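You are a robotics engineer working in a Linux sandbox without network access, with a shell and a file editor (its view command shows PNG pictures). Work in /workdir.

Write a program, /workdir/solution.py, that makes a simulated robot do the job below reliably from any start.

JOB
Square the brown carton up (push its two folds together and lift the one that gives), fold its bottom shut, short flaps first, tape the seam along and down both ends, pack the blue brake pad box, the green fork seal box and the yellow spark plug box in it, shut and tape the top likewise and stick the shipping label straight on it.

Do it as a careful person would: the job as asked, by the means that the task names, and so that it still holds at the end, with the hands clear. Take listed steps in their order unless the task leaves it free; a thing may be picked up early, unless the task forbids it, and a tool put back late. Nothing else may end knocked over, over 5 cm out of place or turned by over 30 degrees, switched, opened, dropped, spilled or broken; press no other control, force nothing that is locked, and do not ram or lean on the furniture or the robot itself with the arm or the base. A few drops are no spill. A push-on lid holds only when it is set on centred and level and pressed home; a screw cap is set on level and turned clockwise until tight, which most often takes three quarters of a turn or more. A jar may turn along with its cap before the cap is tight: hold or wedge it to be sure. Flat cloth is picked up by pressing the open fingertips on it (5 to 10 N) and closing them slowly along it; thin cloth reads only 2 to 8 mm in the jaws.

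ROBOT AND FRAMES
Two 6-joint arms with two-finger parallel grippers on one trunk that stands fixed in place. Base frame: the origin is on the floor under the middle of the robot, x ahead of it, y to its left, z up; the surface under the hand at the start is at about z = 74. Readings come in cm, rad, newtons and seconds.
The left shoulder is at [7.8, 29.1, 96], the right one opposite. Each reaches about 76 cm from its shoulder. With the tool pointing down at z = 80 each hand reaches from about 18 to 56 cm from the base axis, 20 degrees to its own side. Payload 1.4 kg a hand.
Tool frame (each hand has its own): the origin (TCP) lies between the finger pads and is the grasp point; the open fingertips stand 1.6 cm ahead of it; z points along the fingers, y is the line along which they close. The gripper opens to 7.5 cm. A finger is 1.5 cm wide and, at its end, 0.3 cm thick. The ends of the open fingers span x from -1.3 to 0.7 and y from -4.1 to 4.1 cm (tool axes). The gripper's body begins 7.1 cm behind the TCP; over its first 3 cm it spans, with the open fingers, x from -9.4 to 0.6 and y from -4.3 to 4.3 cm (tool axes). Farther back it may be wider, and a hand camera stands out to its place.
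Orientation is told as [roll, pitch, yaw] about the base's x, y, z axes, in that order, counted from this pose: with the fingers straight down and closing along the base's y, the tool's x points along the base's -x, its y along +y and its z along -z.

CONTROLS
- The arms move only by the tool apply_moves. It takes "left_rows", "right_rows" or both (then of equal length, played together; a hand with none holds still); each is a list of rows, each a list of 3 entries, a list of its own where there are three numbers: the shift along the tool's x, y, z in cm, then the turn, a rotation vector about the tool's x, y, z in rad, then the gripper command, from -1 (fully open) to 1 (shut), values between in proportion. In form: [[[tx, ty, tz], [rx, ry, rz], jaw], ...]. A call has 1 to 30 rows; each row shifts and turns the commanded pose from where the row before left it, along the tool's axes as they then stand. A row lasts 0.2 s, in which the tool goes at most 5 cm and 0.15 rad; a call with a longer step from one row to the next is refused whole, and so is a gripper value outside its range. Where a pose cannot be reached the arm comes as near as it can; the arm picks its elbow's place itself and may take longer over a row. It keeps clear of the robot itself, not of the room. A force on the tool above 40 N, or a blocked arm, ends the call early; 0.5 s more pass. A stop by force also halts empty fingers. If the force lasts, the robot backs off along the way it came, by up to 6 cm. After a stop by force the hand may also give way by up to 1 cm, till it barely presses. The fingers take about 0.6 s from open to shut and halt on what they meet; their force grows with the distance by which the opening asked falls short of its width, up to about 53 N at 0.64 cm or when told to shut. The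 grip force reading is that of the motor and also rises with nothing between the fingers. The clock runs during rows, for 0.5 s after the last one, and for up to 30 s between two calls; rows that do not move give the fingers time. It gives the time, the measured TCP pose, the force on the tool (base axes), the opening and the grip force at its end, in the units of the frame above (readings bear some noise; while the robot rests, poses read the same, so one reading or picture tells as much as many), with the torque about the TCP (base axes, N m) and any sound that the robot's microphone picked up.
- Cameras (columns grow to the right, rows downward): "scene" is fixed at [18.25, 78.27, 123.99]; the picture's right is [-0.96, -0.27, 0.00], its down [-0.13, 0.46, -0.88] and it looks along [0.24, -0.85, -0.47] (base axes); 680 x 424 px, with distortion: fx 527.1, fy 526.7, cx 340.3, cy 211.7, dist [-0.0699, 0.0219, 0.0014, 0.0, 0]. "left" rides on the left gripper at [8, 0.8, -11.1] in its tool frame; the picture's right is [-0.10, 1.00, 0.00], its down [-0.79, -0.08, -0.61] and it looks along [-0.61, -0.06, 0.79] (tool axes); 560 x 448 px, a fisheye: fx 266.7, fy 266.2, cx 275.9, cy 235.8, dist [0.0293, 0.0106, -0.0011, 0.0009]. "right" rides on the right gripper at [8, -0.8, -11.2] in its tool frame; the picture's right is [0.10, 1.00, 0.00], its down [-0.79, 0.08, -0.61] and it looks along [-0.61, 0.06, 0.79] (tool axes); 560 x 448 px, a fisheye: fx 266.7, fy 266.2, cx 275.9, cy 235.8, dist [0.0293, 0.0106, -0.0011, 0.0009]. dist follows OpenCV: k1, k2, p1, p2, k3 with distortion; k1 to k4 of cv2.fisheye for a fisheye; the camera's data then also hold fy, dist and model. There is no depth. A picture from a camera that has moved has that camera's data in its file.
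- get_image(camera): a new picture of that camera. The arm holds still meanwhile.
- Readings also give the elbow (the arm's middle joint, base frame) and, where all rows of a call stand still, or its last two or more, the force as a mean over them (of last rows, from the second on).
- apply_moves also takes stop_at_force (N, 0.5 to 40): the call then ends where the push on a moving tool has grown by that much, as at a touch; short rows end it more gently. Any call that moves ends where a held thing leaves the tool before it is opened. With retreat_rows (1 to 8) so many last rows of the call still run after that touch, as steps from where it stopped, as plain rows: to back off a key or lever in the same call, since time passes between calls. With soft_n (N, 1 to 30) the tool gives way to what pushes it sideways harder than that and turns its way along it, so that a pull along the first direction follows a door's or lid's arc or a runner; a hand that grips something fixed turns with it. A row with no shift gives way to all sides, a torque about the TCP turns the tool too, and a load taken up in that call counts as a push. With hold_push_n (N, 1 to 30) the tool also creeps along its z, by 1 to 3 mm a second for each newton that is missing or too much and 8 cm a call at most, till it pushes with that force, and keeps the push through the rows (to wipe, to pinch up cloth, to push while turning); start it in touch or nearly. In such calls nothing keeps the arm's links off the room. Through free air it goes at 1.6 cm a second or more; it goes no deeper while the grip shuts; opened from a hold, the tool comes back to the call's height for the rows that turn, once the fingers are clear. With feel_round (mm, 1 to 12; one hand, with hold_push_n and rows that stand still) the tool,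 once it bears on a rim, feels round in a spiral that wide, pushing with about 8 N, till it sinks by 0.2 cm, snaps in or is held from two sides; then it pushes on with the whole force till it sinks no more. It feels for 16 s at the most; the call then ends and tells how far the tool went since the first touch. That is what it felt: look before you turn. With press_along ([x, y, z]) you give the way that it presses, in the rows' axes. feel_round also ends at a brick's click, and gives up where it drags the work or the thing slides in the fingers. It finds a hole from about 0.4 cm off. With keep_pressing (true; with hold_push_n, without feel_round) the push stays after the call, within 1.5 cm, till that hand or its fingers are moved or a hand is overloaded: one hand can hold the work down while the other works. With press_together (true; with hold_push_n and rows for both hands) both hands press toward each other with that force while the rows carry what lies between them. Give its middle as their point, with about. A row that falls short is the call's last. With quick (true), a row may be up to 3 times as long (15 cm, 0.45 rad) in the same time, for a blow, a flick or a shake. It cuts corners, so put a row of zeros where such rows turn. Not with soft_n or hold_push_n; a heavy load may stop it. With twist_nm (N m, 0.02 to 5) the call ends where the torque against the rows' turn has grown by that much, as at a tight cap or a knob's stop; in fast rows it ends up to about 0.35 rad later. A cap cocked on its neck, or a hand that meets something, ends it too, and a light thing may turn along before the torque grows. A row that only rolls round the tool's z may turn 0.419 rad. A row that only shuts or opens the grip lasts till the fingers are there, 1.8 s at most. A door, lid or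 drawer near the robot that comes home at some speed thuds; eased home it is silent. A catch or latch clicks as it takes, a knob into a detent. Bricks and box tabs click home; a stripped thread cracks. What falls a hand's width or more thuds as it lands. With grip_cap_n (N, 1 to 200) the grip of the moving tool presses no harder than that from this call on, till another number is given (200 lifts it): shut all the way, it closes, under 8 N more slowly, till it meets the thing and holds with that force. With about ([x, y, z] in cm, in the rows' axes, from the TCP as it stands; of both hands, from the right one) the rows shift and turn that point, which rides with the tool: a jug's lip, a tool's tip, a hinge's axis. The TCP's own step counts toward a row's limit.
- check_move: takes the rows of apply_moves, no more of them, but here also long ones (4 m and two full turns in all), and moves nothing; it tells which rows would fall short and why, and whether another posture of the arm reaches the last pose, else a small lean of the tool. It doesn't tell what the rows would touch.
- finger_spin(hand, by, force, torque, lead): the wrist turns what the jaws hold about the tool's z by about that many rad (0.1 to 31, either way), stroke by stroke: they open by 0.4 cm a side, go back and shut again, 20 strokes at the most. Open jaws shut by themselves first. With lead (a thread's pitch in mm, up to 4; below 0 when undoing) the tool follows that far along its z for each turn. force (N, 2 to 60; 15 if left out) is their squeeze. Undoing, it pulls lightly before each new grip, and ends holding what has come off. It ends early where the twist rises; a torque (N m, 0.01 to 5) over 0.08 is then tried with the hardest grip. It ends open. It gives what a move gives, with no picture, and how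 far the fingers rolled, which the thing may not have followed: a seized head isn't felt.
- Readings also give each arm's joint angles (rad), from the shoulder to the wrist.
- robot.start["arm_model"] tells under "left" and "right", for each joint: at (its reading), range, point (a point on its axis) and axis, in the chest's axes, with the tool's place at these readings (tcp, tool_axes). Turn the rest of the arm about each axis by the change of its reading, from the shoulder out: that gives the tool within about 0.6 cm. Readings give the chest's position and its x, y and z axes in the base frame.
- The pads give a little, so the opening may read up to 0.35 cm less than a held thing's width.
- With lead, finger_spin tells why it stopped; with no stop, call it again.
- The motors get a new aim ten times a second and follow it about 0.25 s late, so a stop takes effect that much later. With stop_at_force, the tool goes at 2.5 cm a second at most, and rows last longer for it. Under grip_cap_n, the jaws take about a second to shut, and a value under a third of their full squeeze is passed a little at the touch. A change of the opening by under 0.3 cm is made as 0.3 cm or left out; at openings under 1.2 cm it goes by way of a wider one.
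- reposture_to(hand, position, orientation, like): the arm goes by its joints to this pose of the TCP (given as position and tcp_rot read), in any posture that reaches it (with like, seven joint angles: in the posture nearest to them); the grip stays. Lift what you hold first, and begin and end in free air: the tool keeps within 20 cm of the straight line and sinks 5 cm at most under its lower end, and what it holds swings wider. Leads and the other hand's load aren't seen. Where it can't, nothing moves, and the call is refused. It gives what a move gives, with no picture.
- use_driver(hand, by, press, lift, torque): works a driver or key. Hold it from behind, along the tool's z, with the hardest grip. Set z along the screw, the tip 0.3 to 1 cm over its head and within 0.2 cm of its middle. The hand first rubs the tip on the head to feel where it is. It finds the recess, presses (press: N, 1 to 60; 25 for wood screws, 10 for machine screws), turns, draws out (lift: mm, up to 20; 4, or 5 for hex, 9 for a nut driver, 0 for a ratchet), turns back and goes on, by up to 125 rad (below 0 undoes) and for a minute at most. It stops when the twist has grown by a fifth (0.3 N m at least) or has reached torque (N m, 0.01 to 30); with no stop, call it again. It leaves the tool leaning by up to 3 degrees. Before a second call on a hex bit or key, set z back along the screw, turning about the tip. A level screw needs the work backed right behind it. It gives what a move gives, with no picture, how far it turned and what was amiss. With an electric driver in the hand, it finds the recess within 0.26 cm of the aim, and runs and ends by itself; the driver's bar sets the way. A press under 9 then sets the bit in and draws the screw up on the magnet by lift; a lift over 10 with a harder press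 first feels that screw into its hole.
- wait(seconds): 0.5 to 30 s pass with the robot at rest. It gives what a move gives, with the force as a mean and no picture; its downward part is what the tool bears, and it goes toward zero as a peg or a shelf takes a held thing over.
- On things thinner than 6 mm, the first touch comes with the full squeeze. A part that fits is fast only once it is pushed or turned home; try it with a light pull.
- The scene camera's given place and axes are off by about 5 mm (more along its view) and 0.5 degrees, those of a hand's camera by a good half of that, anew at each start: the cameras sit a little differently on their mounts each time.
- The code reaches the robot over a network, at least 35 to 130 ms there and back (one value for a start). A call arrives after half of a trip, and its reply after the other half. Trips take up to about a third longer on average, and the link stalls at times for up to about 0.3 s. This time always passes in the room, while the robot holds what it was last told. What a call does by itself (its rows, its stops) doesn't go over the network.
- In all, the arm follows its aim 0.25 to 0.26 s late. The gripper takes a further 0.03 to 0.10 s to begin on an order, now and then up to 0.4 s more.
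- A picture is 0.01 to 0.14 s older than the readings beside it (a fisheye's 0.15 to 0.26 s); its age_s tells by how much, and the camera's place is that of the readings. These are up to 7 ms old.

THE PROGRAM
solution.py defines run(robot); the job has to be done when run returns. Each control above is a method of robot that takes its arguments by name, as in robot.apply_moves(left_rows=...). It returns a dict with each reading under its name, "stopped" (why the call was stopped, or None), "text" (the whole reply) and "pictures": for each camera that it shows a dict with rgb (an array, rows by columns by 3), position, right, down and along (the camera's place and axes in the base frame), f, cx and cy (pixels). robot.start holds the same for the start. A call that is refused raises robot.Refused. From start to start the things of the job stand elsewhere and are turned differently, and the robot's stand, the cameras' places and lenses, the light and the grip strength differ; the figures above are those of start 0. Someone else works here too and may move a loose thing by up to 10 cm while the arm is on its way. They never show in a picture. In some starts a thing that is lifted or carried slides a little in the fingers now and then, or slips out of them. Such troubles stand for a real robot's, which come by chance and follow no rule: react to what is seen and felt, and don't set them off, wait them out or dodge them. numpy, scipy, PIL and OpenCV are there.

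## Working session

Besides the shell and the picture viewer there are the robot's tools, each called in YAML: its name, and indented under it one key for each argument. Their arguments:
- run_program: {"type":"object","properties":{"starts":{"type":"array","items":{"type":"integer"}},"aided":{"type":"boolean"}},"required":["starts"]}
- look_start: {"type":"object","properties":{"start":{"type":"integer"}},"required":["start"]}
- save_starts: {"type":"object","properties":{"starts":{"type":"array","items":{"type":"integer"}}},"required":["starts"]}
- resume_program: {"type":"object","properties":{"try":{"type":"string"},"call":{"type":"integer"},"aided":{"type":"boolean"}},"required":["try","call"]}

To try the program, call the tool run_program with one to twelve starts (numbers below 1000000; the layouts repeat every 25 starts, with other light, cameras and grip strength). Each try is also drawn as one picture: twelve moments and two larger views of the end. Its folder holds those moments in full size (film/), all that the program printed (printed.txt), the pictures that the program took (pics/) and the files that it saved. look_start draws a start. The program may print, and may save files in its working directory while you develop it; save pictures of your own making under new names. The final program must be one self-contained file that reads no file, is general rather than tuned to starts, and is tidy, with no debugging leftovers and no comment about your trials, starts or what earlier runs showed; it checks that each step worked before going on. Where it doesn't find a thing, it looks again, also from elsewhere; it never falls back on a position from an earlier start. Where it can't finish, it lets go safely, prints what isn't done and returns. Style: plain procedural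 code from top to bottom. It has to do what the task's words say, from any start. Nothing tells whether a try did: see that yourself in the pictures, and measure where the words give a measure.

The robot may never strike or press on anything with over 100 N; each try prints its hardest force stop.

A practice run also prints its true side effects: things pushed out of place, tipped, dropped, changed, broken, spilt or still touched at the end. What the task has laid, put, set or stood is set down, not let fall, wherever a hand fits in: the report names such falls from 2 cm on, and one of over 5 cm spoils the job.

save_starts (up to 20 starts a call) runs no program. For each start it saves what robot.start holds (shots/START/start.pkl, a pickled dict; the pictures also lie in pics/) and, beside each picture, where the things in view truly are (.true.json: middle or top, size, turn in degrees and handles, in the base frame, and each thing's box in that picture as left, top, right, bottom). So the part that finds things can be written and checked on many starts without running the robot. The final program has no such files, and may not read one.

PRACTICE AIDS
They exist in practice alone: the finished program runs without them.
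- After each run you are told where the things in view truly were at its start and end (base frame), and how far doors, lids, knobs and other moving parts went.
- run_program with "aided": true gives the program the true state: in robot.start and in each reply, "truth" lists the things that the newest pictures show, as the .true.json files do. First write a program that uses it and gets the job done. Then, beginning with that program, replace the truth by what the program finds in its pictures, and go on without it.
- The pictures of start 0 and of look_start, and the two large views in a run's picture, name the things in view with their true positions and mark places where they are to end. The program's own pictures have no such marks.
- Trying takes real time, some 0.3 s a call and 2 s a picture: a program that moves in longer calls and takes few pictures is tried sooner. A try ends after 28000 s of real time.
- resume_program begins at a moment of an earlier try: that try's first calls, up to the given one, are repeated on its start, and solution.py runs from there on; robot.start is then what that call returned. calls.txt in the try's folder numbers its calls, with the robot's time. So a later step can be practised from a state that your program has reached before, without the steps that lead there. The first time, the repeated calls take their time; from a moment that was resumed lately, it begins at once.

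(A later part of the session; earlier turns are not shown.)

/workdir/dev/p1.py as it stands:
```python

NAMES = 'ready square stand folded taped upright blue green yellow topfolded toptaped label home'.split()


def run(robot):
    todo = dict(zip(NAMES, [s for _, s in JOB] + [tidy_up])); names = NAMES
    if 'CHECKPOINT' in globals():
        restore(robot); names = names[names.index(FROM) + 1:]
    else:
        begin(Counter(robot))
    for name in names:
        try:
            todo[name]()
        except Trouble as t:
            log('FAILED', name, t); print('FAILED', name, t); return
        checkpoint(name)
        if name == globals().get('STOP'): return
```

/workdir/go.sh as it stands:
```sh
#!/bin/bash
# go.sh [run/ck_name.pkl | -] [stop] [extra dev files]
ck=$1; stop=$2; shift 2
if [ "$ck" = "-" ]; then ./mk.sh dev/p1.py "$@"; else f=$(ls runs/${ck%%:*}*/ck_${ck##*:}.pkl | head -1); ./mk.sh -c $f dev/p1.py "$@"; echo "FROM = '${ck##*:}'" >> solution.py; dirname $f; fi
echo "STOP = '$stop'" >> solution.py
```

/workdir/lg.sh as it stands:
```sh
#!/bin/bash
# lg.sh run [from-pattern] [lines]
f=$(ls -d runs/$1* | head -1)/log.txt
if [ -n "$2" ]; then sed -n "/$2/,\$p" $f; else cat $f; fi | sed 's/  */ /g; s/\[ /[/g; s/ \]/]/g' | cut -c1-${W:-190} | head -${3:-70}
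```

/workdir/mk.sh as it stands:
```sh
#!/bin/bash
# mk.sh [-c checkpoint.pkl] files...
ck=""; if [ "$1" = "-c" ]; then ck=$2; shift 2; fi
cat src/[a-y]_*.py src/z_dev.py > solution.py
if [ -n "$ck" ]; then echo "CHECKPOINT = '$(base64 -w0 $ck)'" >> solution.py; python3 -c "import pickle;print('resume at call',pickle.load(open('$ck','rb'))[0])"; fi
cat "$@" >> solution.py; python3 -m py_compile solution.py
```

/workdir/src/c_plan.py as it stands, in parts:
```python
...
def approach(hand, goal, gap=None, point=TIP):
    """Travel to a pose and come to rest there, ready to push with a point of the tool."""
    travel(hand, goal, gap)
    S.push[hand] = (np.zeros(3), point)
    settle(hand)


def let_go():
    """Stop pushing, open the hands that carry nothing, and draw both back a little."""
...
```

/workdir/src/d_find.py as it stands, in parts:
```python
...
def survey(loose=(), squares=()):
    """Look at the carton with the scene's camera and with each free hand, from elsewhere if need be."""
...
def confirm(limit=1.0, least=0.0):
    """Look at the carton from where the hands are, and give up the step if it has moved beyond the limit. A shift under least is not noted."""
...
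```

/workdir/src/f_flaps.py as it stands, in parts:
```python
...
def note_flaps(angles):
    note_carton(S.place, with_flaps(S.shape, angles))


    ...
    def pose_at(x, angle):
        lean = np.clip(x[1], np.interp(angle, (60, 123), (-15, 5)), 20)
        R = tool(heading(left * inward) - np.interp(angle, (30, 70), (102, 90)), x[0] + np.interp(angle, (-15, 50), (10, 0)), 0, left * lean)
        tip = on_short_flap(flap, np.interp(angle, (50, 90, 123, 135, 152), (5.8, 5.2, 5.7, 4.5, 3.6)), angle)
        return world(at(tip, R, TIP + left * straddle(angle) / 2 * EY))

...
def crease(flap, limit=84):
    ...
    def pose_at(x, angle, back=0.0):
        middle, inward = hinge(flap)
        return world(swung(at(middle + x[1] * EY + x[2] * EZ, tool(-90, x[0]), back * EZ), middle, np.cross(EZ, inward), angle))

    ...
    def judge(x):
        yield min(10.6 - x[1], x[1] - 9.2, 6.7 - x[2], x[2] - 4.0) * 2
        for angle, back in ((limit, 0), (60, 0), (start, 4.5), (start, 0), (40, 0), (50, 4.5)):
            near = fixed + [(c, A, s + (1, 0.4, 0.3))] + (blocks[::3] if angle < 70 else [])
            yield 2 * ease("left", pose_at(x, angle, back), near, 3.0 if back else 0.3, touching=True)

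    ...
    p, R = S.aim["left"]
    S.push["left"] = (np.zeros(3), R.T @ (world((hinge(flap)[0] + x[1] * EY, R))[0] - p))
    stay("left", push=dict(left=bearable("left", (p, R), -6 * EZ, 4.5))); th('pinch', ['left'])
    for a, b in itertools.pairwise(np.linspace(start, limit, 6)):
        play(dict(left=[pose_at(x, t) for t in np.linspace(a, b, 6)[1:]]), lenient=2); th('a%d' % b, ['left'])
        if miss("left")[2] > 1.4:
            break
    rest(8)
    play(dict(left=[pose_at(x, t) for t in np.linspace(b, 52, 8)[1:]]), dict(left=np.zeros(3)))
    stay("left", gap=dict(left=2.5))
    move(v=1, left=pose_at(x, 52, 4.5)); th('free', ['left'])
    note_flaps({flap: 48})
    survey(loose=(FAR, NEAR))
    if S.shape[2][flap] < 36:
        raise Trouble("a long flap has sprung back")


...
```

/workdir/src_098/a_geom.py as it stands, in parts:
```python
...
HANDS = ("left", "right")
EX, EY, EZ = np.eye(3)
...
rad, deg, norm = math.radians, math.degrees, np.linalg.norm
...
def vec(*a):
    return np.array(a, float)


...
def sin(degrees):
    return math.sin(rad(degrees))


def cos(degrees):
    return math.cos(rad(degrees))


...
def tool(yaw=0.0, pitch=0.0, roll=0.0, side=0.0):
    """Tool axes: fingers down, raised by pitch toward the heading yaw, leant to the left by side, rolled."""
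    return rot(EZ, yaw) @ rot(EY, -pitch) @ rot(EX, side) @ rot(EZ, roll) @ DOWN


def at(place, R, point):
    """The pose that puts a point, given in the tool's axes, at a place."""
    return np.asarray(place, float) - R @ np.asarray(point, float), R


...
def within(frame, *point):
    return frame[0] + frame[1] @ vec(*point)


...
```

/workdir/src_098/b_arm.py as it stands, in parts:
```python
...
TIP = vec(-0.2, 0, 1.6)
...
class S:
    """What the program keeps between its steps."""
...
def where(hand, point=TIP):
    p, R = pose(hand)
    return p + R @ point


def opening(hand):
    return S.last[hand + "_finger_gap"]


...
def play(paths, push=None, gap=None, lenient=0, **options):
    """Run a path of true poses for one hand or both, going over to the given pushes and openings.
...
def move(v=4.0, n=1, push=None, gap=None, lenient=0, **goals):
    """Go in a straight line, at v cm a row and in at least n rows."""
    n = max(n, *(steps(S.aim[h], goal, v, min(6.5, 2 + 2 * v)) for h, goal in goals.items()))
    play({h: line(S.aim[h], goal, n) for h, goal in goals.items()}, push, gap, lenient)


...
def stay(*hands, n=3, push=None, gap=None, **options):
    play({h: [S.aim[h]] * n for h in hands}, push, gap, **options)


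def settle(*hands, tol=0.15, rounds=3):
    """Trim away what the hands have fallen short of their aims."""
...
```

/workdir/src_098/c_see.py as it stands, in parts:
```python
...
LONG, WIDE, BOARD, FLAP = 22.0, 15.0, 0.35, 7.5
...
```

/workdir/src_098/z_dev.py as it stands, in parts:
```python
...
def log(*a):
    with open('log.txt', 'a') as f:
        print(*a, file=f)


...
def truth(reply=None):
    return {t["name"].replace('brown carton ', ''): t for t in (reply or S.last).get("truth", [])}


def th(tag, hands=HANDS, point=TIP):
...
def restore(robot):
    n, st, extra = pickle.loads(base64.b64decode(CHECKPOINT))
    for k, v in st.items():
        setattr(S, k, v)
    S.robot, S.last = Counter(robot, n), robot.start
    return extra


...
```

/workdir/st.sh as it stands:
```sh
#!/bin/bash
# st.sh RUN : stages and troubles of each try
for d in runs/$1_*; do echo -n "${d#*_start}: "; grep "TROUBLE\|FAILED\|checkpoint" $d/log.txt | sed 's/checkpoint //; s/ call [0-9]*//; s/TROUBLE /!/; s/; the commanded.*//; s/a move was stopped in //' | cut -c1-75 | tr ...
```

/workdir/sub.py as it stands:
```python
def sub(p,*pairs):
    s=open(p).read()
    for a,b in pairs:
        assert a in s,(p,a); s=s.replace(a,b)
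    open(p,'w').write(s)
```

```bash
cd /workdir && ./st.sh 100; W=185 ./lg.sh 100 "" 75 | grep -v "^decide\|^plan\|^force\|^==" | sed 's/ g[0-9.]* d[0-9./]*//g' | head -58; grep "^swing\|^over\|^turned\|^down" runs/100*/log.txt | tail -9 | cut -c1-60
```

```text
213: stand;folded;taped;upright;
carton [-0.05 -0.09 -0.31 92.42] [0.99 0.71 0.95] [0.99 0.98 0.99] err [-0.9 0.38 -0.03] spread 0.05 sq 92.2
carton [-0.15 -0.15 0.09 92.45] [0.9 0.73 0.91] [0.99 0.97 0.99] err [-1.05 0.23 -0.03] spread 0.06 sq 92.2
clamp #190 [49.9, -17.6, 74.3] -81.0 0 fb=1 lw=89 L[44.5 -3. 81.2] e[-0. -0. 0.2] F[-3 11 2] R[49.1 -32.7 80.9] e[-0.1 -0.1 -0.1] F[2 -10 -3]
over #191 [32.8, -17.6, 91.5] -88.0 107 fb=1 lw=84 L[40.3 -3. 91.5] e[0.3 0. 0.] F[-4 10 -1] R[41.3 -32.7 91.9] e[0.1 0.3 0.3] F[-2 -7 -1]
swing [18. 84.42]
turned #196 [33.2, -18.1, 88.4] -86.0 89 fb=1 lw=83 L[39.9 -3.2 91.3] e[-0.7 -0.2 -0.5] F[3 6 -1] R[41.5 -33. 91.7] e[-0.1 -0. -0.2] F[3 -8 0]
swing [0. 84.42]
down #201 [37.6, -18.1, 86.6] -86.0 90 fb=1 lw=83 L[44.4 -3.5 89.6] e[-0.3 -0.5 0.8] F[-4 10 2] R[46.1 -33.2 89.4] e[0.4 -0.2 0.5] F[-3 -8 1]
free #203 [37.6, -18.0, 86.6] -86.0 90 fb=1 lw=83 L[44.5 -0. 88.7] e[-0. -0. -0.1] F[3 -2 0] R[45.9 -36. 88.9] e[0.1 -0. 0.] F[-2 2 0]
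carton [0.29 -0.09 2.25 81.91] [0.9 0.92 0.7] [0.99 0.98 0.99] err [-1.01 0.26 0.] spread 0.10 sq 83.4
checkpoint stand call 209
carton [0.03 -0. 0.11 97.96 -3.27 -0.49 1.4] [0.9 0.91 0.89] [0.99 0.98 0.98] err [-0.98 0.25 0.] spread 0.09 sq 83.4
carton [-0.24 -0.06 -0.65 96.29] [0.92 0.4 0.85] [0.99 0.94 0.98] err [-1.22 0.19 0.] spread 0.02 sq 83.4
pinch #234 [37.4, -17.9, 86.6] -87.0 90 fb=-1 rb=1 lw=84 L[35.8 -12.3 96.6] e[-0.2 0.1 -0.2] F[3 -2 0] R[49.1 -29.3 96.] e[0.1 0.1 -0.] F[4 1 2]
over #235 [40.6, -27.5, 87.7] -55.0 90 fb=-1 rb=1 lw=89 L[36.3 -22.8 97.6] e[-0.2 0.1 0.] F[1 0 1] R[56. -29.6 97.] e[0.2 0.1 0.3] F[2 1 1]
set #238 [40.5, -27.9, 87.6] -56.0 90 fb=-1 rb=2 lw=90 L[36.5 -23.1 97.5] e[-0.1 -0.1 -0.1] F[-1 0 -3] R[55.7 -29.9 96.8] e[-0.1 -0.2 0.2] F[1 0 -2]
down #239 [40.4, -27.9, 86.9] -56.0 91 fb=-1 rb=2 lw=91 L[36.4 -23. 96.8] e[-0.2 -0. -0.] F[4 -6 2] R[55.6 -29.9 96.1] e[-0.1 -0.2 0.1] F[5 0 2]
free #241 [40.2, -27.9, 86.6] -56.0 90 fb=-1 rb=2 lw=90 L[36.4 -23. 101.2] e[-0.1 -0. 0.4] F[-3 6 -2] R[55.8 -29.9 100.2] e[0.1 -0.3 0.2] F[-5 1 -3]
carton [-0.41 -0.32 -0.28 89.59 0.53 -0.38 2.65] [0.96 0.73 0.92] [0.98 0.97 0.99] err [-0.96 0.23 0.] spread 0.10 sq 90.4
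carton [0.3 -0.43 2.49 89.77] [0.92 0.98 0.93] [0.99 0.99 0.99] err [-0.95 0.45 0.] spread 0.09 sq 90.4
a0 #259 [40.2, -28.2, 86.6] -54.0 90 fb=-1 lb=7 rb=8 bt=1 lw=87 L[36.7 -16.6 97.2] e[-0.1 -0.2 0.6] F[-4 4 1] R[50.5 -34.4 97.5] e[0. 0.5 0.5] F[6 -4 3]
a12 #260 [40.2, -28.2, 86.6] -54.0 90 fb=-1 lb=16 rb=12 bt=1 lw=88 L[37.5 -17.3 97.2] e[-0.2 -0.1 0.3] F[-4 7 1] R[50.3 -34.1 97.4] e[0.5 -0.1 0.6] F[6 -4 4]
a30 #261 [40.2, -28.2, 86.6] -54.0 90 fb=-1 lb=32 rb=25 bt=1 lw=88 L[38.8 -18.7 97.2] e[-0. -0.1 0.6] F[-4 6 2] R[50. -33.8 96.7] e[0.8 -0.4 0.8] F[5 -5 5]
a52 #262 [40.1, -28.2, 86.6] -54.0 90 fb=-1 lb=54 rb=50 bt=1 ft=1 lw=88 L[39.8 -20.3 95.6] e[-0.3 -0.2 0.2] F[-4 6 2] R[49.4 -32.8 94.9] e[0.4 0.1 0.6] F[2 -1 4]
a75 #263 [40.1, -28.2, 86.6] -54.0 90 fb=-1 lb=74 rb=76 ft=1 lw=88 L[40.4 -21.2 93.6] e[-0.4 -0.2 0.2] F[-3 5 2] R[49.2 -32.2 92.4] e[-0.1 0.8 0.3] F[-4 2 3]
a90 #264 [40.1, -28.2, 86.6] -54.0 90 fb=-1 lb=88 rb=89 ft=1 lw=88 L[40.6 -21.5 92.] e[-0.3 -0.4 0.2] F[-3 4 1] R[49.1 -32.1 90.9] e[-0.3 0.9 0.2] F[-3 2 3]
a125 #265 [40.1, -28.2, 86.6] -54.0 90 fb=-1 lb=123 rb=90 ft=1 lw=88 L[40. -20.5 88.6] e[-0.2 -0.2 -0.1] F[-3 2 2] R[49.1 -32.1 90.8] e[-0.3 0.9 0.2] F[-4 2 1]
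k106 #266 [40.0, -28.2, 86.6] -54.0 90 fb=-1 lb=126 rb=104 ft=1 lw=88 L[39.9 -20.3 88.4] e[-0.4 0. -0.3] F[-3 2 1] R[49. -32.2 89.4] e[-0.2 0.7 0.2] F[0 1 4]
k123 #267 [40.0, -28.2, 86.6] -54.0 90 fb=-1 lb=127 rb=123 ft=1 lw=89 L[39.9 -20.2 88.3] e[-0.4 0.1 -0.3] F[-3 2 2] R[49.1 -32.5 87.7] e[-0.2 0.5 0.1] F[-2 0 2]
k135 #268 [39.8, -28.1, 86.6] -54.0 90 fb=-1 lb=128 rb=137 ft=1 lw=89 L[39.8 -20.1 88.2] e[-0.5 0.2 -0.5] F[-2 2 1] R[48.9 -32.6 87.5] e[-0.6 0.7 -0.3] F[-4 3 -1]
 !! 269 ['3.8/7', '1.6/2'] stopped in row 4 (right hand): the held thing left the tool; the commanded pose is now the measured one
k152 #270 [39.6, -28.0, 86.6] -54.0 90 fb=-1 lb=123 rb=156 ft=1 lw=90 L[40. -20.4 88.4] e[-0.3 -0.1 -0.2] F[0 -1 0] R[49.2 -33.1 87.4] e[-0.7 0.8 -0.5] F[-1 1 -1]
free #275 [40.4, -29.8, 86.6] -50.0 90 fb=-1 lb=74 rb=95 ft=1 lw=90 L[39.8 -20.4 98.7] e[0.1 -0.8 2.8] F[3 -4 0] R[49.6 -33. 94.8] e[0.2 0.1 0.1] F[-5 1 -1]
carton [-0.43 -0.87 3.02 90.9 72.42 93.] [0.95 0.79 0.9] [0.98 0.97 0.99] err [-0.91 0.28 0.] spread 0.09 sq 89.8
carton [-0.08 -0.01 0.1 91.] [0.92 0.68 0.69] [0.97 0.95 1.] err [-0.99 0.27 0.] spread 0.10 sq 89.8
carton [0.21 0.15 -0.6 90.57] [0.96 0.24 0.77] [0.99 0.97] err [-0.78 0.41 0.] spread 0.04 sq 89.8
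a90 #295 [40.4, -29.8, 86.6] -50.0 90 fb=-1 lb=98 rb=95 ft=1 lw=90 L[27.2 35.5 96.3] e[-0.4 -0.7 -2.2] F[2 0 0] R[37. -19.2 90.3] e[-0.3 -0.2 -0.4] F[0 0 2]
k106 #296 [40.4, -29.7, 86.6] -51.0 90 fb=-1 lb=111 rb=95 ft=1 lw=90 L[27.2 35.5 96.3] e[-0.4 -0.7 -2.2] F[0 1 1] R[37.2 -19.3 89.1] e[-0.3 -0.2 -0.2] F[0 0 4]
k123 #297 [40.3, -29.5, 86.6] -51.0 90 fb=-1 lb=125 rb=95 ft=1 lw=90 L[27.2 35.5 96.3] e[-0.4 -0.7 -2.2] F[1 0 0] R[37.2 -19.3 87.4] e[-0.1 -0.3 -0.2] F[0 -2 3]
k135 #298 [40.1, -29.5, 86.6] -51.0 90 fb=-1 lb=139 rb=95 ft=1 lw=88 L[27.2 35.5 96.3] e[-0.4 -0.7 -2.2] F[2 0 0] R[36.8 -19.1 87.3] e[-0.2 -0.3 -0.5] F[-1 -2 3]
 !! 299 ['2.4/5', '0.4/1'] stopped in row 4 (right hand): the held thing left the tool; the commanded pose is now the measured one
k152 #300 [39.9, -29.4, 86.7] -51.0 90 fb=-1 lb=158 rb=95 ft=1 lw=88 L[27.2 35.5 96.2] e[-0.4 -0.7 -2.3] F[0 0 -1] R[36.1 -18.4 87.4] e[-0.5 -0.1 -0.6] F[1 -1 -3]
free #304 [39.6, -28.9, 86.6] -52.0 90 fb=-1 lb=96 rb=95 ft=1 lw=87 L[27.2 35.5 96.2] e[-0.4 -0.7 -2.3] F[0 -1 0] R[37.4 -18.9 94.7] e[0.1 0.1 -0.] F[0 0 -2]
carton [-0.5 0.47 -1.67 92.61 2.95 -2.39] [0.92 0.72 0.81] [0.99 0.94 0.99] err [-0.76 0.43 0.] spread 0.03 sq 87.4
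carton [-0.07 0.07 0.18 92.28] [0.95 0.8 0.93] [0.98 0.96 0.99] err [-0.83 0.5 0.] spread 0.07 sq 87.4
pinch #322 [39.8, -28.7, 86.6] -53.0 89 fb=-2 lb=96 rb=95 ft=1 lw=87 L[33.5 -22.2 97.] e[-0. -0.1 0.1] F[-3 3 4]
a14 #323 [39.8, -28.7, 86.7] -53.0 90 fb=12 lb=96 rb=95 ft=1 lw=88 L[34.6 -21.3 97.] e[-0.2 -0.1 0.2] F[0 -3 4]
a32 #324 [40.2, -29.0, 86.9] -52.0 90 fb=29 lb=96 rb=95 ft=1 lw=90 L[35.9 -20.7 96.5] e[0. -0.4 0.4] F[0 0 6]
a49 #325 [40.3, -29.1, 86.9] -52.0 90 fb=46 lb=96 rb=95 ft=1 lw=90 L[37. -20. 95.6] e[0.2 -0.5 0.5] F[0 1 6]
a66 #326 [40.5, -29.4, 86.9] -52.0 90 fb=64 lb=96 rb=95 ft=1 lw=91 L[37.7 -19.7 94.3] e[0.3 -0.7 0.6] F[-1 2 5]
a84 #327 [40.5, -29.4, 86.9] -52.0 90 fb=82 lb=96 rb=95 ft=1 lw=92 L[38.1 -19.5 92.9] e[0.4 -0.8 0.6] F[-3 2 5]
free #331 [39.0, -31.2, 86.6] -53.0 90 fb=46 lb=96 rb=94 ft=1 lw=90 L[34.8 -16.4 97.] e[-0. -1. 1.4] F[1 -3 -2]
carton [-0.69 -2.15 -0.61 90.48 2.72 45.71] [0.87 0.63 0.87] [0.98 0.94 0.99] err [-0.82 0.43 0.] spread 0.06 sq 89.8
carton [0.08 -0.06 -0.14 90.17 2.14 46.] [0.91 0.66 0.92] [0.98 0.95 1.] err [-0.74 0.37 0.] spread 0.05 sq 89.8
carton [-0.17 0.03 0.65 90.13] [0.93 0.74 0.65] [0.99 0.98 0.98] err [-0.91 0.4 0.] spread 0.13 sq 89.8
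clamp #360 [39.2, -31.3, 86.7] -52.0 90 fb=46 lb=96 rb=94 ft=1 lw=90 L[36.1 -13.8 89.4] e[0.2 -0.3 0.7] F[-6 8 1] R[54.6 -37.5 89.] e[0. -0.2 -0.4] F[9 -9 -2]
 !! 361 ['5.2/11', '5.7/12'] stopped in row 6 (left hand): the arm was blocked (hand on something outside); the commanded pose is now the measured one
over #362 [39.7, -27.2, 87.3] -54.0 90 fb=48 lb=95 rb=94 ft=1 lw=92 L[38.8 -11.5 91.6] e[0.5 -1.5 1.8] F[-6 8 1] R[55. -33.8 90.2] e[-0.8 0.9 -0.2] F[5 -5 -4]
swing [10.   89.55]
turned #508 [40.9, -18.0, 96.1] -91.0 176 fb=90 lb=94 bt=1 l
swing [-6.   89.55]
down   #513 [45.1, -17.7, 89.5] -95.0 180 fb=90 lb=94 bt=1 l
over   #542 [49.6, -17.9, 90.0] -91.0 135 bt=1 lw=90 L[40.6 
swing [-40.    89.59]
turned #547 [50.0, -18.0, 85.3] -90.0 104 bb=90 lb=93 bt=1 l
swing [-10.    89.59]
down   #552 [52.9, -18.1, 79.4] -91.0 90 fb=90 lb=93 bt=1 lw
```

```bash
cd /workdir && python3 - <<'E'
from sub import sub
sub('src/f_flaps.py',('''    play(dict(left=[pose_at(x, t) for t in np.linspace(b, 52, 8)[1:]]), dict(left=np.zeros(3)))
    stay("left", gap=dict(left=2.5))
    move(v=1, left=pose_at(x, 52, 4.5)); th('free', ['left'])''','''    play(dict(left=[pose_at(x, t) for t in np.linspace(b, 47, 8)[1:]]), dict(left=S.push["left"][0] / 2), lenient=1); th('back', ['left'])
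    stay("left", push=dict(left=np.zeros(3))); th('light', ['left'])
    stay("left", gap=dict(left=3.0))
    move(v=1, left=pose_at(x, 47, 4.5)); th('free', ['left'])'''),('(40, 0), (50, 4.5))','(40, 0), (47, 4.5))'),('note_flaps({flap: 48})','note_flaps({flap: 46})'))
E
cat > dev/sq2.py <<'E'

def run(robot):
    restore(robot)
    survey()
    start = 2.0
    lean = lambda: WIDE * vec(0, -cos(S.shape[0]), sin(S.shape[0]))
    base = lambda: (S.place[0] - S.place[1] @ lean() / 2 - BOARD * EZ, S.place[1])
    on = lambda point, R, tip: at(within(base(), *point), base()[1] @ R, tip)
    near = 3.5
    def left_pose(x, y=11.2, up=0.0):
        R = tool(0, x[0], 0, -x[1])
        low = (TIP + (0.8, 0.3, 0), TIP + (-0.8, 0.3, 0), TIP + (0.8, -0.3, 0))
        return on((-near, y, up - min((R @ (p - low[2]))[2] for p in low)), R, low[2])
    def right_pose(x, angle, out=0.0, up=0.0):
        pitch, side, g, ahead = x
        return on((-near, -11.1 - out - ahead - WIDE * cos(angle), -0.52 + up + WIDE * sin(angle)), tool(0, pitch, 0, side), vec(0.6, -g / 2 - 0.3 if side >= 0 else g / 2 + 0.3, 1.6))
    pushes = lambda left, right: dict(left=base()[1] @ left, right=base()[1] @ right)
    lw = lambda: '%.1f/%.0f' % (truth()['left wall']['now'], truth()['brown carton']['tilt']) if 'left wall' in truth() and 'brown carton' in truth() else '?'
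    approach("left", left_pose((24, 28), 12, 4), 0)
    approach("right", right_pose((24, 30, 1.3, 1.65), start, 1, 3), 1.3)
    for xl, xr in TRIALS:
        move(v=1, left=left_pose(xl, 12, 3), right=right_pose(xr, start, 1.5, 3), gap=dict(right=xr[2]))
        try: confirm(9)
        except Trouble: pass
        out = []
        try:
            move(v=1, left=left_pose(xl, 12, 1.5), right=right_pose(xr, start, 1.5, 1.5))
            settle(*HANDS)
            move(v=0.4, left=left_pose(xl, 12), right=right_pose(xr, start, 1.4), push=pushes((0, 0, -4), (0, 0, -2.5)), lenient=1)
            move(v=0.3, left=left_pose(xl), right=right_pose(xr, start), push=pushes((0, -5, -4), (0, 5, -2.5)))
            note = lambda: out.append(lw() + '(%.1f %.1f)' % (norm(where('left') - where('right')), opening('right')))
            note()
            for f, a, z in ((12, 2, -1), (20, 2, 0), (20, 5, 0.6), (20, 9, 0.6)):
                move(n=4, left=left_pose(xl), right=right_pose(xr, a), push=pushes((0, -f, -5), (0, f, z))); note()
            move(n=6, left=left_pose(xl), right=right_pose(xr, 2), push=pushes((0, -2, -2), (0, 2, -1)))
            move(n=4, left=left_pose(xl, 12.5, 0.5), right=right_pose(xr, 2, 2, 0.5), push=pushes((0, 0, 0), (0, 0, 0))); out.append(lw())
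        except Trouble as t:
            out.append(str(t)[:60]); let_go()
        log('TRIAL', xl, xr, *out)

TRIALS = [((24, 28), (24, 30, 1.3, 1.65)), ((24, 28), (24, 30, 2.6, 0.6)), ((24, 28), (24, 30, 0, 0.6)), ((24, 28), (24, 0, 0, 0.6)), ((24, 28), (24, 15, 0, 0.6)),
          ((24, 10), (24, 30, 2.6, 0.6)), ((24, 10), (24, 15, 0, 0.6)), ((24, 40), (24, 30, 2.6, 0.6)), ((24, 28), (24, 45, 1.8, 0.9)), ((24, 28), (24, 30, 1.3, 1.65))]
E
./go.sh 098_start217:ready x dev/sq2.py
```

```text
resume at call 96
runs/098_start217
```

resume_program:
  try: "098_start217"
  call: 96
  aided: true

```text
start 217: the program ran to its end; ended at 371 s after 166 calls; force stops 3, the hardest at 40 N; side effects: none; picture: runs/101_start217/film.png
truly, at the start (base frame, cm): brown carton middle [48.0, -27.0, 74.2], turned -90.0 degrees; blue brake pad box middle [50.1, 11.2, 75.8], turned -90.0 degrees; brown carton inside top [43.5, -27.0, 81.8], turned -90.0 degrees; green fork seal box middle [35.2, 11.5, 75.7], turned -91.0 degrees; yellow spark plug box middle [42.6, 10.8, 75.7], turned -89.0 degrees; shipping label middle [57.9, -7.0, 81.5], turned -89.0 degrees; orange spares tray middle [42.6, 11.2, 74.7], turned -180.0 degrees; brown carton left bottom flap middle [39.5, -23.5, 74.8], turned to 0.0 degrees (shut 90.0, open 0.0); brown carton front bottom flap middle [39.1, -27.0, 74.2], turned to 0.0 degrees (shut 90.0, open 0.0); brown carton left wall middle [48.0, -23.5, 74.8], turned to 2.0 degrees (shut 90.0, open 0.0); brown carton back bottom flap middle [39.1, -42.0, 75.1], turned to 0.0 degrees (shut 90.0, open 0.0); brown carton right bottom flap middle [39.5, -45.5, 74.4], turned to -0.0 degrees (shut 90.0, open 0.0); brown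 carton back wall middle [48.0, -42.0, 75.1], turned to 178.0 degrees (shut 90.0, open 0.0); brown carton left top flap middle [56.5, -23.5, 74.8], turned to 0.0 degrees (shut 90.0, open 0.0); label feeder middle [60.4, -7.0, 77.7], turned -89.0 degrees; brown carton front top flap middle [56.9, -27.0, 74.2], turned to 0.0 degrees (shut 90.0, open 0.0)
truly, at the end (base frame, cm): brown carton middle [45.7, -13.6, 74.2], turned -127.0 degrees; blue brake pad box middle [50.1, 11.2, 75.8], turned -90.0 degrees; brown carton inside top [42.1, -10.9, 81.8], turned -127.0 degrees; green fork seal box middle [35.2, 11.5, 75.7], turned -91.0 degrees; yellow spark plug box middle [42.6, 10.8, 75.7], turned -89.0 degrees; shipping label middle [59.9, -2.7, 81.5], turned -102.0 degrees; brown carton left bottom flap middle [41.0, -5.7, 74.8], turned to -0.1 degrees (shut 90.0, open 0.0); brown carton left wall middle [47.8, -10.7, 74.8], turned to 2.0 degrees (shut 90.0, open 0.0); orange spares tray middle [42.6, 11.2, 74.7], turned -180.0 degrees; label feeder middle [62.5, -3.2, 77.7], turned -102.0 degrees; brown carton front bottom flap middle [38.6, -8.2, 74.2], turned to 0.3 degrees (shut 90.0, open 0.0); brown carton right top flap middle [41.4, -33.5, 74.4], turned to 0.0 degrees (shut 90.0, open 0.0); brown carton right wall middle [34.6, -28.4, 74.4], turned to 2.0 degrees (shut 90.0, open 0.0); brown carton back top flap middle [43.8, -30.9, 75.1], turned to 0.1 degrees (shut 90.0, open 0.0); brown carton back wall middle [36.7, -25.6, 75.1], turned to 178.0 degrees (shut 90.0, open 0.0); brown carton left top flap middle [54.6, -15.8, 74.8], turned to 0.1 degrees (shut 90.0, open 0.0)
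truly, parts that move: brown carton left bottom flap turns from 90 (shut) to 0 (open) degrees: 0 at the start, -0.1 to 0.4 on the way, -0.1 at the end; brown carton front bottom flap turns from 90 (shut) to 0 (open) degrees: 0 at the start, 0 to 0.4 on the way, 0.3 at the end; brown carton left wall turns from 90 (shut) to 0 (open) degrees: 2 at the start, 2 to 12.9 on the way, 2 at the end; brown carton back bottom flap turns from 90 (shut) to 0 (open) degrees: 0 at the start, 0 to 0.2 on the way, 0.2 at the end; brown carton right bottom flap turns from 90 (shut) to 0 (open) degrees: -0 at the start, -0.1 to 0.1 on the way, 0.1 at the end; brown carton back wall turns from 90 (shut) to 0 (open) degrees: 178 at the start, 167.1 to 178 on the way, 178 at the end; brown carton left top flap turns from 90 (shut) to 0 (open) degrees: 0 at the start, 0 to 0.4 on the way, 0.1 at the end; brown carton front top flap turns from 90 (shut) to 0 (open) degrees: 0 at the start, 0 to 0.1 on the way, 0.1 at the end
```

```bash
cd /workdir && grep "TRIAL\|!!" runs/101*/log.txt | cut -c1-200; tail -3 runs/101*/printed.txt | cut -c1-200
```

```text
TRIAL (24, 28) (24, 30, 1.3, 1.65) 2.0/0(38.0 1.2) 2.0/0(38.1 1.2) 2.0/0(38.2 1.1) 6.9/0(38.1 1.1) 12.9/0(38.0 1.1) 2.0/0
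TRIAL (24, 28) (24, 30, 2.6, 0.6) 2.0/0(36.1 2.6) 2.0/0(36.2 2.6) 2.0/0(36.3 2.7) 2.0/1(36.3 2.7) 2.0/3(36.3 2.7) 2.0/0
   !! 152 ['3.0/3', '2.9/5'] stopped in row 5 (left hand): the force on the tool passed its limit at 40 N (the readings are from after the stop); the commanded pose is now the measured one
TRIAL (24, 28) (24, 30, 0, 0.6) a move was stopped in row 5 (left hand): the force on the to
   !! 167 ['5.7/10', '7.9/16'] stopped in row 3 (left hand): the force on the tool passed its limit at 40 N (the readings are from after the stop); the commanded pose is now the measured one
TRIAL (24, 28) (24, 0, 0, 0.6) 2.0/0(38.2 0.0) a move was stopped in row 3 (left hand): the force on the to
TRIAL (24, 28) (24, 15, 0, 0.6) 2.0/0(38.7 0.0) 2.0/0(35.8 0.0) 2.0/0(36.0 0.0) 2.0/1(35.9 0.0) 2.0/3(35.9 0.0) 2.0/0
TRIAL (24, 10) (24, 30, 2.6, 0.6) 2.0/0(36.9 2.6) 2.0/0(34.2 2.7) 2.0/0(34.3 2.8) 2.0/1(34.3 2.8) 2.0/3(34.3 2.8) 2.0/0
TRIAL (24, 10) (24, 15, 0, 0.6) 2.0/0(38.2 0.0) 2.0/0(35.6 0.0) 2.0/0(35.8 0.0) 2.0/1(35.7 0.0) 2.0/3(35.7 0.0) 2.0/0
   !! 227 ['8.0/4', '2.1/2'] stopped in row 4 (left hand): the force on the tool passed its limit at 40 N (the readings are from after the stop); the commanded pose is now the measured one
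TRIAL (24, 40) (24, 30, 2.6, 0.6) 2.0/0(35.8 2.6) 2.0/0(31.7 2.7) 2.0/1(25.6 2.7) 2.0/0(17.6 2.6) 2.0/0(17.5 2.6) 2.0/0
TRIAL (24, 28) (24, 45, 1.8, 0.9) 2.0/0(36.8 1.8) 2.0/0(36.3 1.9) 2.0/0(28.8 1.9) 2.0/1(27.8 1.9) 2.0/3(27.7 1.9) 2.0/0
   !! 256 ['3.3/13', '8.3/13'] right hand out of reach, approached as far as the arm can: row 3 (row 3: the arm would meet the robot's body; short by 0.6 cm and 0.017 rad)
TRIAL (24, 28) (24, 30, 1.3, 1.65) an arm fell short of its way
```

```bash
cd /workdir && cat > dev/sq2.py <<'E'

def run(robot):
    restore(robot)
    survey()
    lean = lambda: WIDE * vec(0, -cos(S.shape[0]), sin(S.shape[0]))
    base = lambda: (S.place[0] - S.place[1] @ lean() / 2 - BOARD * EZ, S.place[1])
    on = lambda point, R, tip: at(within(base(), *point), base()[1] @ R, tip)
    near = 3.5
    def left_pose(x, y=11.1, up=0.0):
        R = tool(0, x[0], x[2], -x[1])
        return on((-near, y, up + (R @ vec(0, -0.6, 0))[2]), R, vec(0.6, -0.3, 1.6))
    def gap_for(x):
        return x[3] / tool(0, x[0], x[2], x[1])[2, 1] - 0.6
    def right_pose(x, angle, out=0.0, up=0.0):
        return on((-near, -11.1 - out - WIDE * cos(angle), x[3] - 0.52 + up + WIDE * sin(angle)), tool(0, x[0], x[2], x[1]), vec(0.6, gap_for(x) / 2 + 0.3, 1.6))
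    pushes = lambda left, right: dict(left=base()[1] @ left, right=base()[1] @ right)
    lw = lambda: '%.1f/%.0f' % (truth()['left wall']['now'], truth()['brown carton']['tilt']) if 'left wall' in truth() and 'brown carton' in truth() else '?'
    approach("left", left_pose(TRIALS[0][0], 12, 4), 0)
    approach("right", right_pose(TRIALS[0][1], 2, 1, 3), 1.3)
    for xl, xr in TRIALS:
        move(v=1, left=left_pose(xl, 12, 3), right=right_pose(xr, 2, 1.5, 3), gap=dict(right=gap_for(xr)))
        try: confirm(9)
        except Trouble: pass
        out = []
        try:
            move(v=1, left=left_pose(xl, 12, 1.2), right=right_pose(xr, 2, 1.0, 1.2))
            settle(*HANDS)
            move(v=0.25, left=left_pose(xl, 12, -0.4), right=right_pose(xr, 2, 1.0, -0.4), lenient=1)
            move(v=0.2, n=6, left=left_pose(xl), right=right_pose(xr, 2), push=pushes((0, -5, -4), (0, 5, -2.5)), lenient=1)
            note = lambda: out.append(lw() + '(%.1f)' % (norm(where('left') - where('right'))))
            note(); out.append('g%.2f/%.2f' % (opening('right'), gap_for(xr)))
            for f, a, z in ((10, 2, -1), (11, 5, 0.6), (14, 5, 0.6), (17, 5, 0.6), (20, 5, 0.6), (20, 8, 0.6)):
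                move(n=4, left=left_pose(xl), right=right_pose(xr, a), push=pushes((0, -f, -5), (0, f, z))); note()
            move(n=6, left=left_pose(xl), right=right_pose(xr, 2), push=pushes((0, -2, -2), (0, 2, -1)))
            move(n=4, left=left_pose(xl, 12.5, 0.5), right=right_pose(xr, 2, 2, 0.5), push=pushes((0, 0, 0), (0, 0, 0)))
        except Trouble as t:
            out.append(str(t)[:60]); let_go()
        log('TRIAL', xl, xr, *out)

TRIALS = [((24, 28, 0), (24, 30, 0, 0.87)), ((24, 28, 15), (24, 30, 0, 0.87)), ((24, 28, 15), (24, 30, -15, 0.87)), ((24, 28, 15), (24, 30, -15, 1.05)), ((24, 28, 15), (24, 30, -15, 0.7)),
          ((24, 28, -15), (24, 30, -15, 0.95)), ((24, 35, 15), (24, 30, -15, 0.95)), ((24, 20, 15), (24, 30, -15, 0.95)), ((24, 28, 15), (24, 40, -15, 0.95)), ((24, 28, 15), (24, 30, -15, 1.2))]
E
./go.sh 098_start217:ready x dev/sq2.py
```

```text
resume at call 96
runs/098_start217
```

resume_program:
  try: "098_start217"
  call: 96
  aided: true

```text
start 217: the program crashed; ended at 364 s after 149 calls; force stops 0; side effects: none; picture: runs/102_start217/film.png
truly, at the start (base frame, cm): brown carton middle [48.0, -27.0, 74.2], turned -90.0 degrees; blue brake pad box middle [50.1, 11.2, 75.8], turned -90.0 degrees; brown carton inside top [43.5, -27.0, 81.8], turned -90.0 degrees; green fork seal box middle [35.2, 11.5, 75.7], turned -91.0 degrees; yellow spark plug box middle [42.6, 10.8, 75.7], turned -89.0 degrees; shipping label middle [57.9, -7.0, 81.5], turned -89.0 degrees; orange spares tray middle [42.6, 11.2, 74.7], turned -180.0 degrees; brown carton left bottom flap middle [39.5, -23.5, 74.8], turned to 0.0 degrees (shut 90.0, open 0.0); brown carton front bottom flap middle [39.1, -27.0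, 74.2], turned to 0.0 degrees (shut 90.0, open 0.0); brown carton left wall middle [48.0, -23.5, 74.8], turned to 2.0 degrees (shut 90.0, open 0.0); brown carton back bottom flap middle [39.1, -42.0, 75.1], turned to 0.0 degrees (shut 90.0, open 0.0); brown carton right bottom flap middle [39.5, -45.5, 74.4], turned to -0.0 degrees (shut 90.0, open 0.0); brown carton back wall middle [48.0, -42.0, 75.1], turned to 178.0 degrees (shut 90.0, open 0.0); brown carton left top flap middle [56.5, -23.5, 74.8], turned to 0.0 degrees (shut 90.0, open 0.0); label feeder middle [60.4, -7.0, 77.7], turned -89.0 degrees; brown carton front top flap middle [56.9, -27.0, 74.2], turned to 0.0 degrees (shut 90.0, open 0.0)
truly, at the end (base frame, cm): brown carton middle [49.0, -25.2, 74.2], turned -89.0 degrees; blue brake pad box middle [50.1, 11.2, 75.8], turned -90.0 degrees; brown carton inside top [44.5, -25.3, 81.8], turned -89.0 degrees; green fork seal box middle [35.2, 11.5, 75.7], turned -91.0 degrees; yellow spark plug box middle [42.6, 10.8, 75.7], turned -89.0 degrees; shipping label middle [57.9, -7.0, 81.5], turned -89.0 degrees; brown carton left wall middle [48.9, -21.7, 74.8], turned to 2.0 degrees (shut 90.0, open 0.0); brown carton left bottom flap middle [40.4, -21.8, 74.8], turned to 0.0 degrees (shut 90.0, open 0.0); brown carton right wall middle [49.2, -43.8, 74.4], turned to 2.0 degrees (shut 90.0, open 0.0); brown carton right bottom flap middle [40.7, -43.8, 74.4], turned to -0.0 degrees (shut 90.0, open 0.0); brown carton front bottom flap middle [40.1, -25.3, 74.2], turned to 0.0 degrees (shut 90.0, open 0.0); brown carton back wall middle [49.1, -40.2, 75.1], turned to 178.0 degrees (shut 90.0, open 0.0); brown carton left top flap middle [57.4, -21.6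, 74.8], turned to 0.0 degrees (shut 90.0, open 0.0); brown carton back bottom flap middle [40.2, -40.3, 75.1], turned to 0.0 degrees (shut 90.0, open 0.0); label feeder middle [60.5, -7.0, 77.7], turned -89.0 degrees; red tape gun middle [38.3, -71.8, 76.9], turned 11.0 degrees
truly, parts that move: brown carton left bottom flap turns from 90 (shut) to 0 (open) degrees: 0 at the start, 0 to 0 on the way, 0 at the end; brown carton front bottom flap turns from 90 (shut) to 0 (open) degrees: 0 at the start, 0 to 0 on the way, 0 at the end; brown carton left wall turns from 90 (shut) to 0 (open) degrees: 2 at the start, 2 to 11 on the way, 2 at the end; brown carton back bottom flap turns from 90 (shut) to 0 (open) degrees: 0 at the start, 0 to 0 on the way, 0 at the end; brown carton right bottom flap turns from 90 (shut) to 0 (open) degrees: -0 at the start, -0 to -0 on the way, -0 at the end; brown carton back wall turns from 90 (shut) to 0 (open) degrees: 178 at the start, 169 to 178 on the way, 178 at the end; brown carton left top flap turns from 90 (shut) to 0 (open) degrees: 0 at the start, 0 to 0 on the way, 0 at the end; brown carton front top flap turns from 90 (shut) to 0 (open) degrees: 0 at the start, 0 to 0 on the way, 0 at the end
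Traceback (most recent call last):
  File "solution.py", line 2386, in run
    move(v=1, left=left_pose(xl, 12, 3), right=right_pose(xr, 2, 1.5, 3), gap=dict(right=gap_for(xr)))
    ~~~~^^^^^^^^^^^^^^^^^^^^^^^^^^^^^^^^^^^^^^^^^^^^^^^^^^^^^^^^^^^^^^^^^^^^^^^^^^^^^^^^^^^^^^^^^^^^^^
  File "solution.py", line 411, in move
    play({h: line(S.aim[h], goal, n) for h, goal in goals.items()}, push, gap, lenient)
    ~~~~^^^^^^^^^^^^^^^^^^^^^^^^^^^^^^^^^^^^^^^^^^^^^^^^^^^^^^^^^^^^^^^^^^^^^^^^^^^^^^^
  File "solution.py", line 369, in play
    cmds = {h: commands(h, aims[h], push.get(h)) for h in paths}
               ~~~~~~~~^^^^^^^^^^^^^^^^^^^^^^^^^
  File "solution.py", line 335, in commands
    raise Trouble(f"a place is out of the {hand} hand's reach")
<run_path>.Trouble: a place is out of the right hand's reach
```

```bash
cd /workdir && grep "TRIAL\|!!" runs/102*/log.txt | cut -c1-200; tail -3 runs/102*/printed.txt | cut -c1-200
```

```text
TRIAL (24, 28, 0) (24, 30, 0, 0.87) 2.0/0(38.0) g1.24/1.30 2.0/0(38.0) 2.0/1(38.0) 6.2/0(38.0) 7.0/0(38.1) 7.5/0(38.1) 11.0/0(38.0)
TRIAL (24, 28, 15) (24, 30, 0, 0.87) 2.0/0(38.1) g1.24/1.30 2.0/0(38.2) 2.0/0(38.2) 2.0/1(38.2) 3.7/0(38.3) 5.6/0(38.3) 9.7/0(38.2)
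TRIAL (24, 28, 15) (24, 30, -15, 0.87) 2.0/0(38.2) g1.04/0.99 2.0/0(38.2) 3.9/0(38.2) 6.4/0(38.2) 7.3/0(38.3) 7.7/0(38.3) 10.2/0(38.2)
TRIAL (24, 28, 15) (24, 30, -15, 1.05) 2.0/0(38.3) g1.36/1.32 2.0/0(38.4) 2.0/1(38.3) 2.0/2(38.4) 7.6/0(38.4) 8.7/0(38.4) 11.0/0(38.3)
TRIAL (24, 28, 15) (24, 30, -15, 0.7) 2.0/0(38.1) g0.80/0.68 2.0/0(38.1) 5.3/0(38.1) 6.4/0(38.1) 6.8/0(38.1) 7.4/0(38.2) 9.2/0(38.1)
TRIAL (24, 28, -15) (24, 30, -15, 0.95) 2.0/0(38.0) g1.12/1.14 2.0/0(38.1) 2.0/1(38.1) 2.0/2(38.1) 7.5/0(38.1) 7.7/0(38.1) 9.8/0(38.1)
TRIAL (24, 35, 15) (24, 30, -15, 0.95) 2.0/0(38.2) g1.12/1.14 2.0/0(38.2) 4.3/0(38.2) 5.5/0(38.2) 6.9/0(38.3) 7.7/0(38.3) 10.5/0(38.2)
TRIAL (24, 20, 15) (24, 30, -15, 0.95) 2.0/0(38.2) g1.12/1.14 2.0/0(38.3) 2.0/1(38.3) 5.3/0(38.3) 6.0/0(38.4) 6.7/0(38.4) 10.8/0(38.3)
  File "solution.py", line 335, in commands
    raise Trouble(f"a place is out of the {hand} hand's reach")
<run_path>.Trouble: a place is out of the right hand's reach
```

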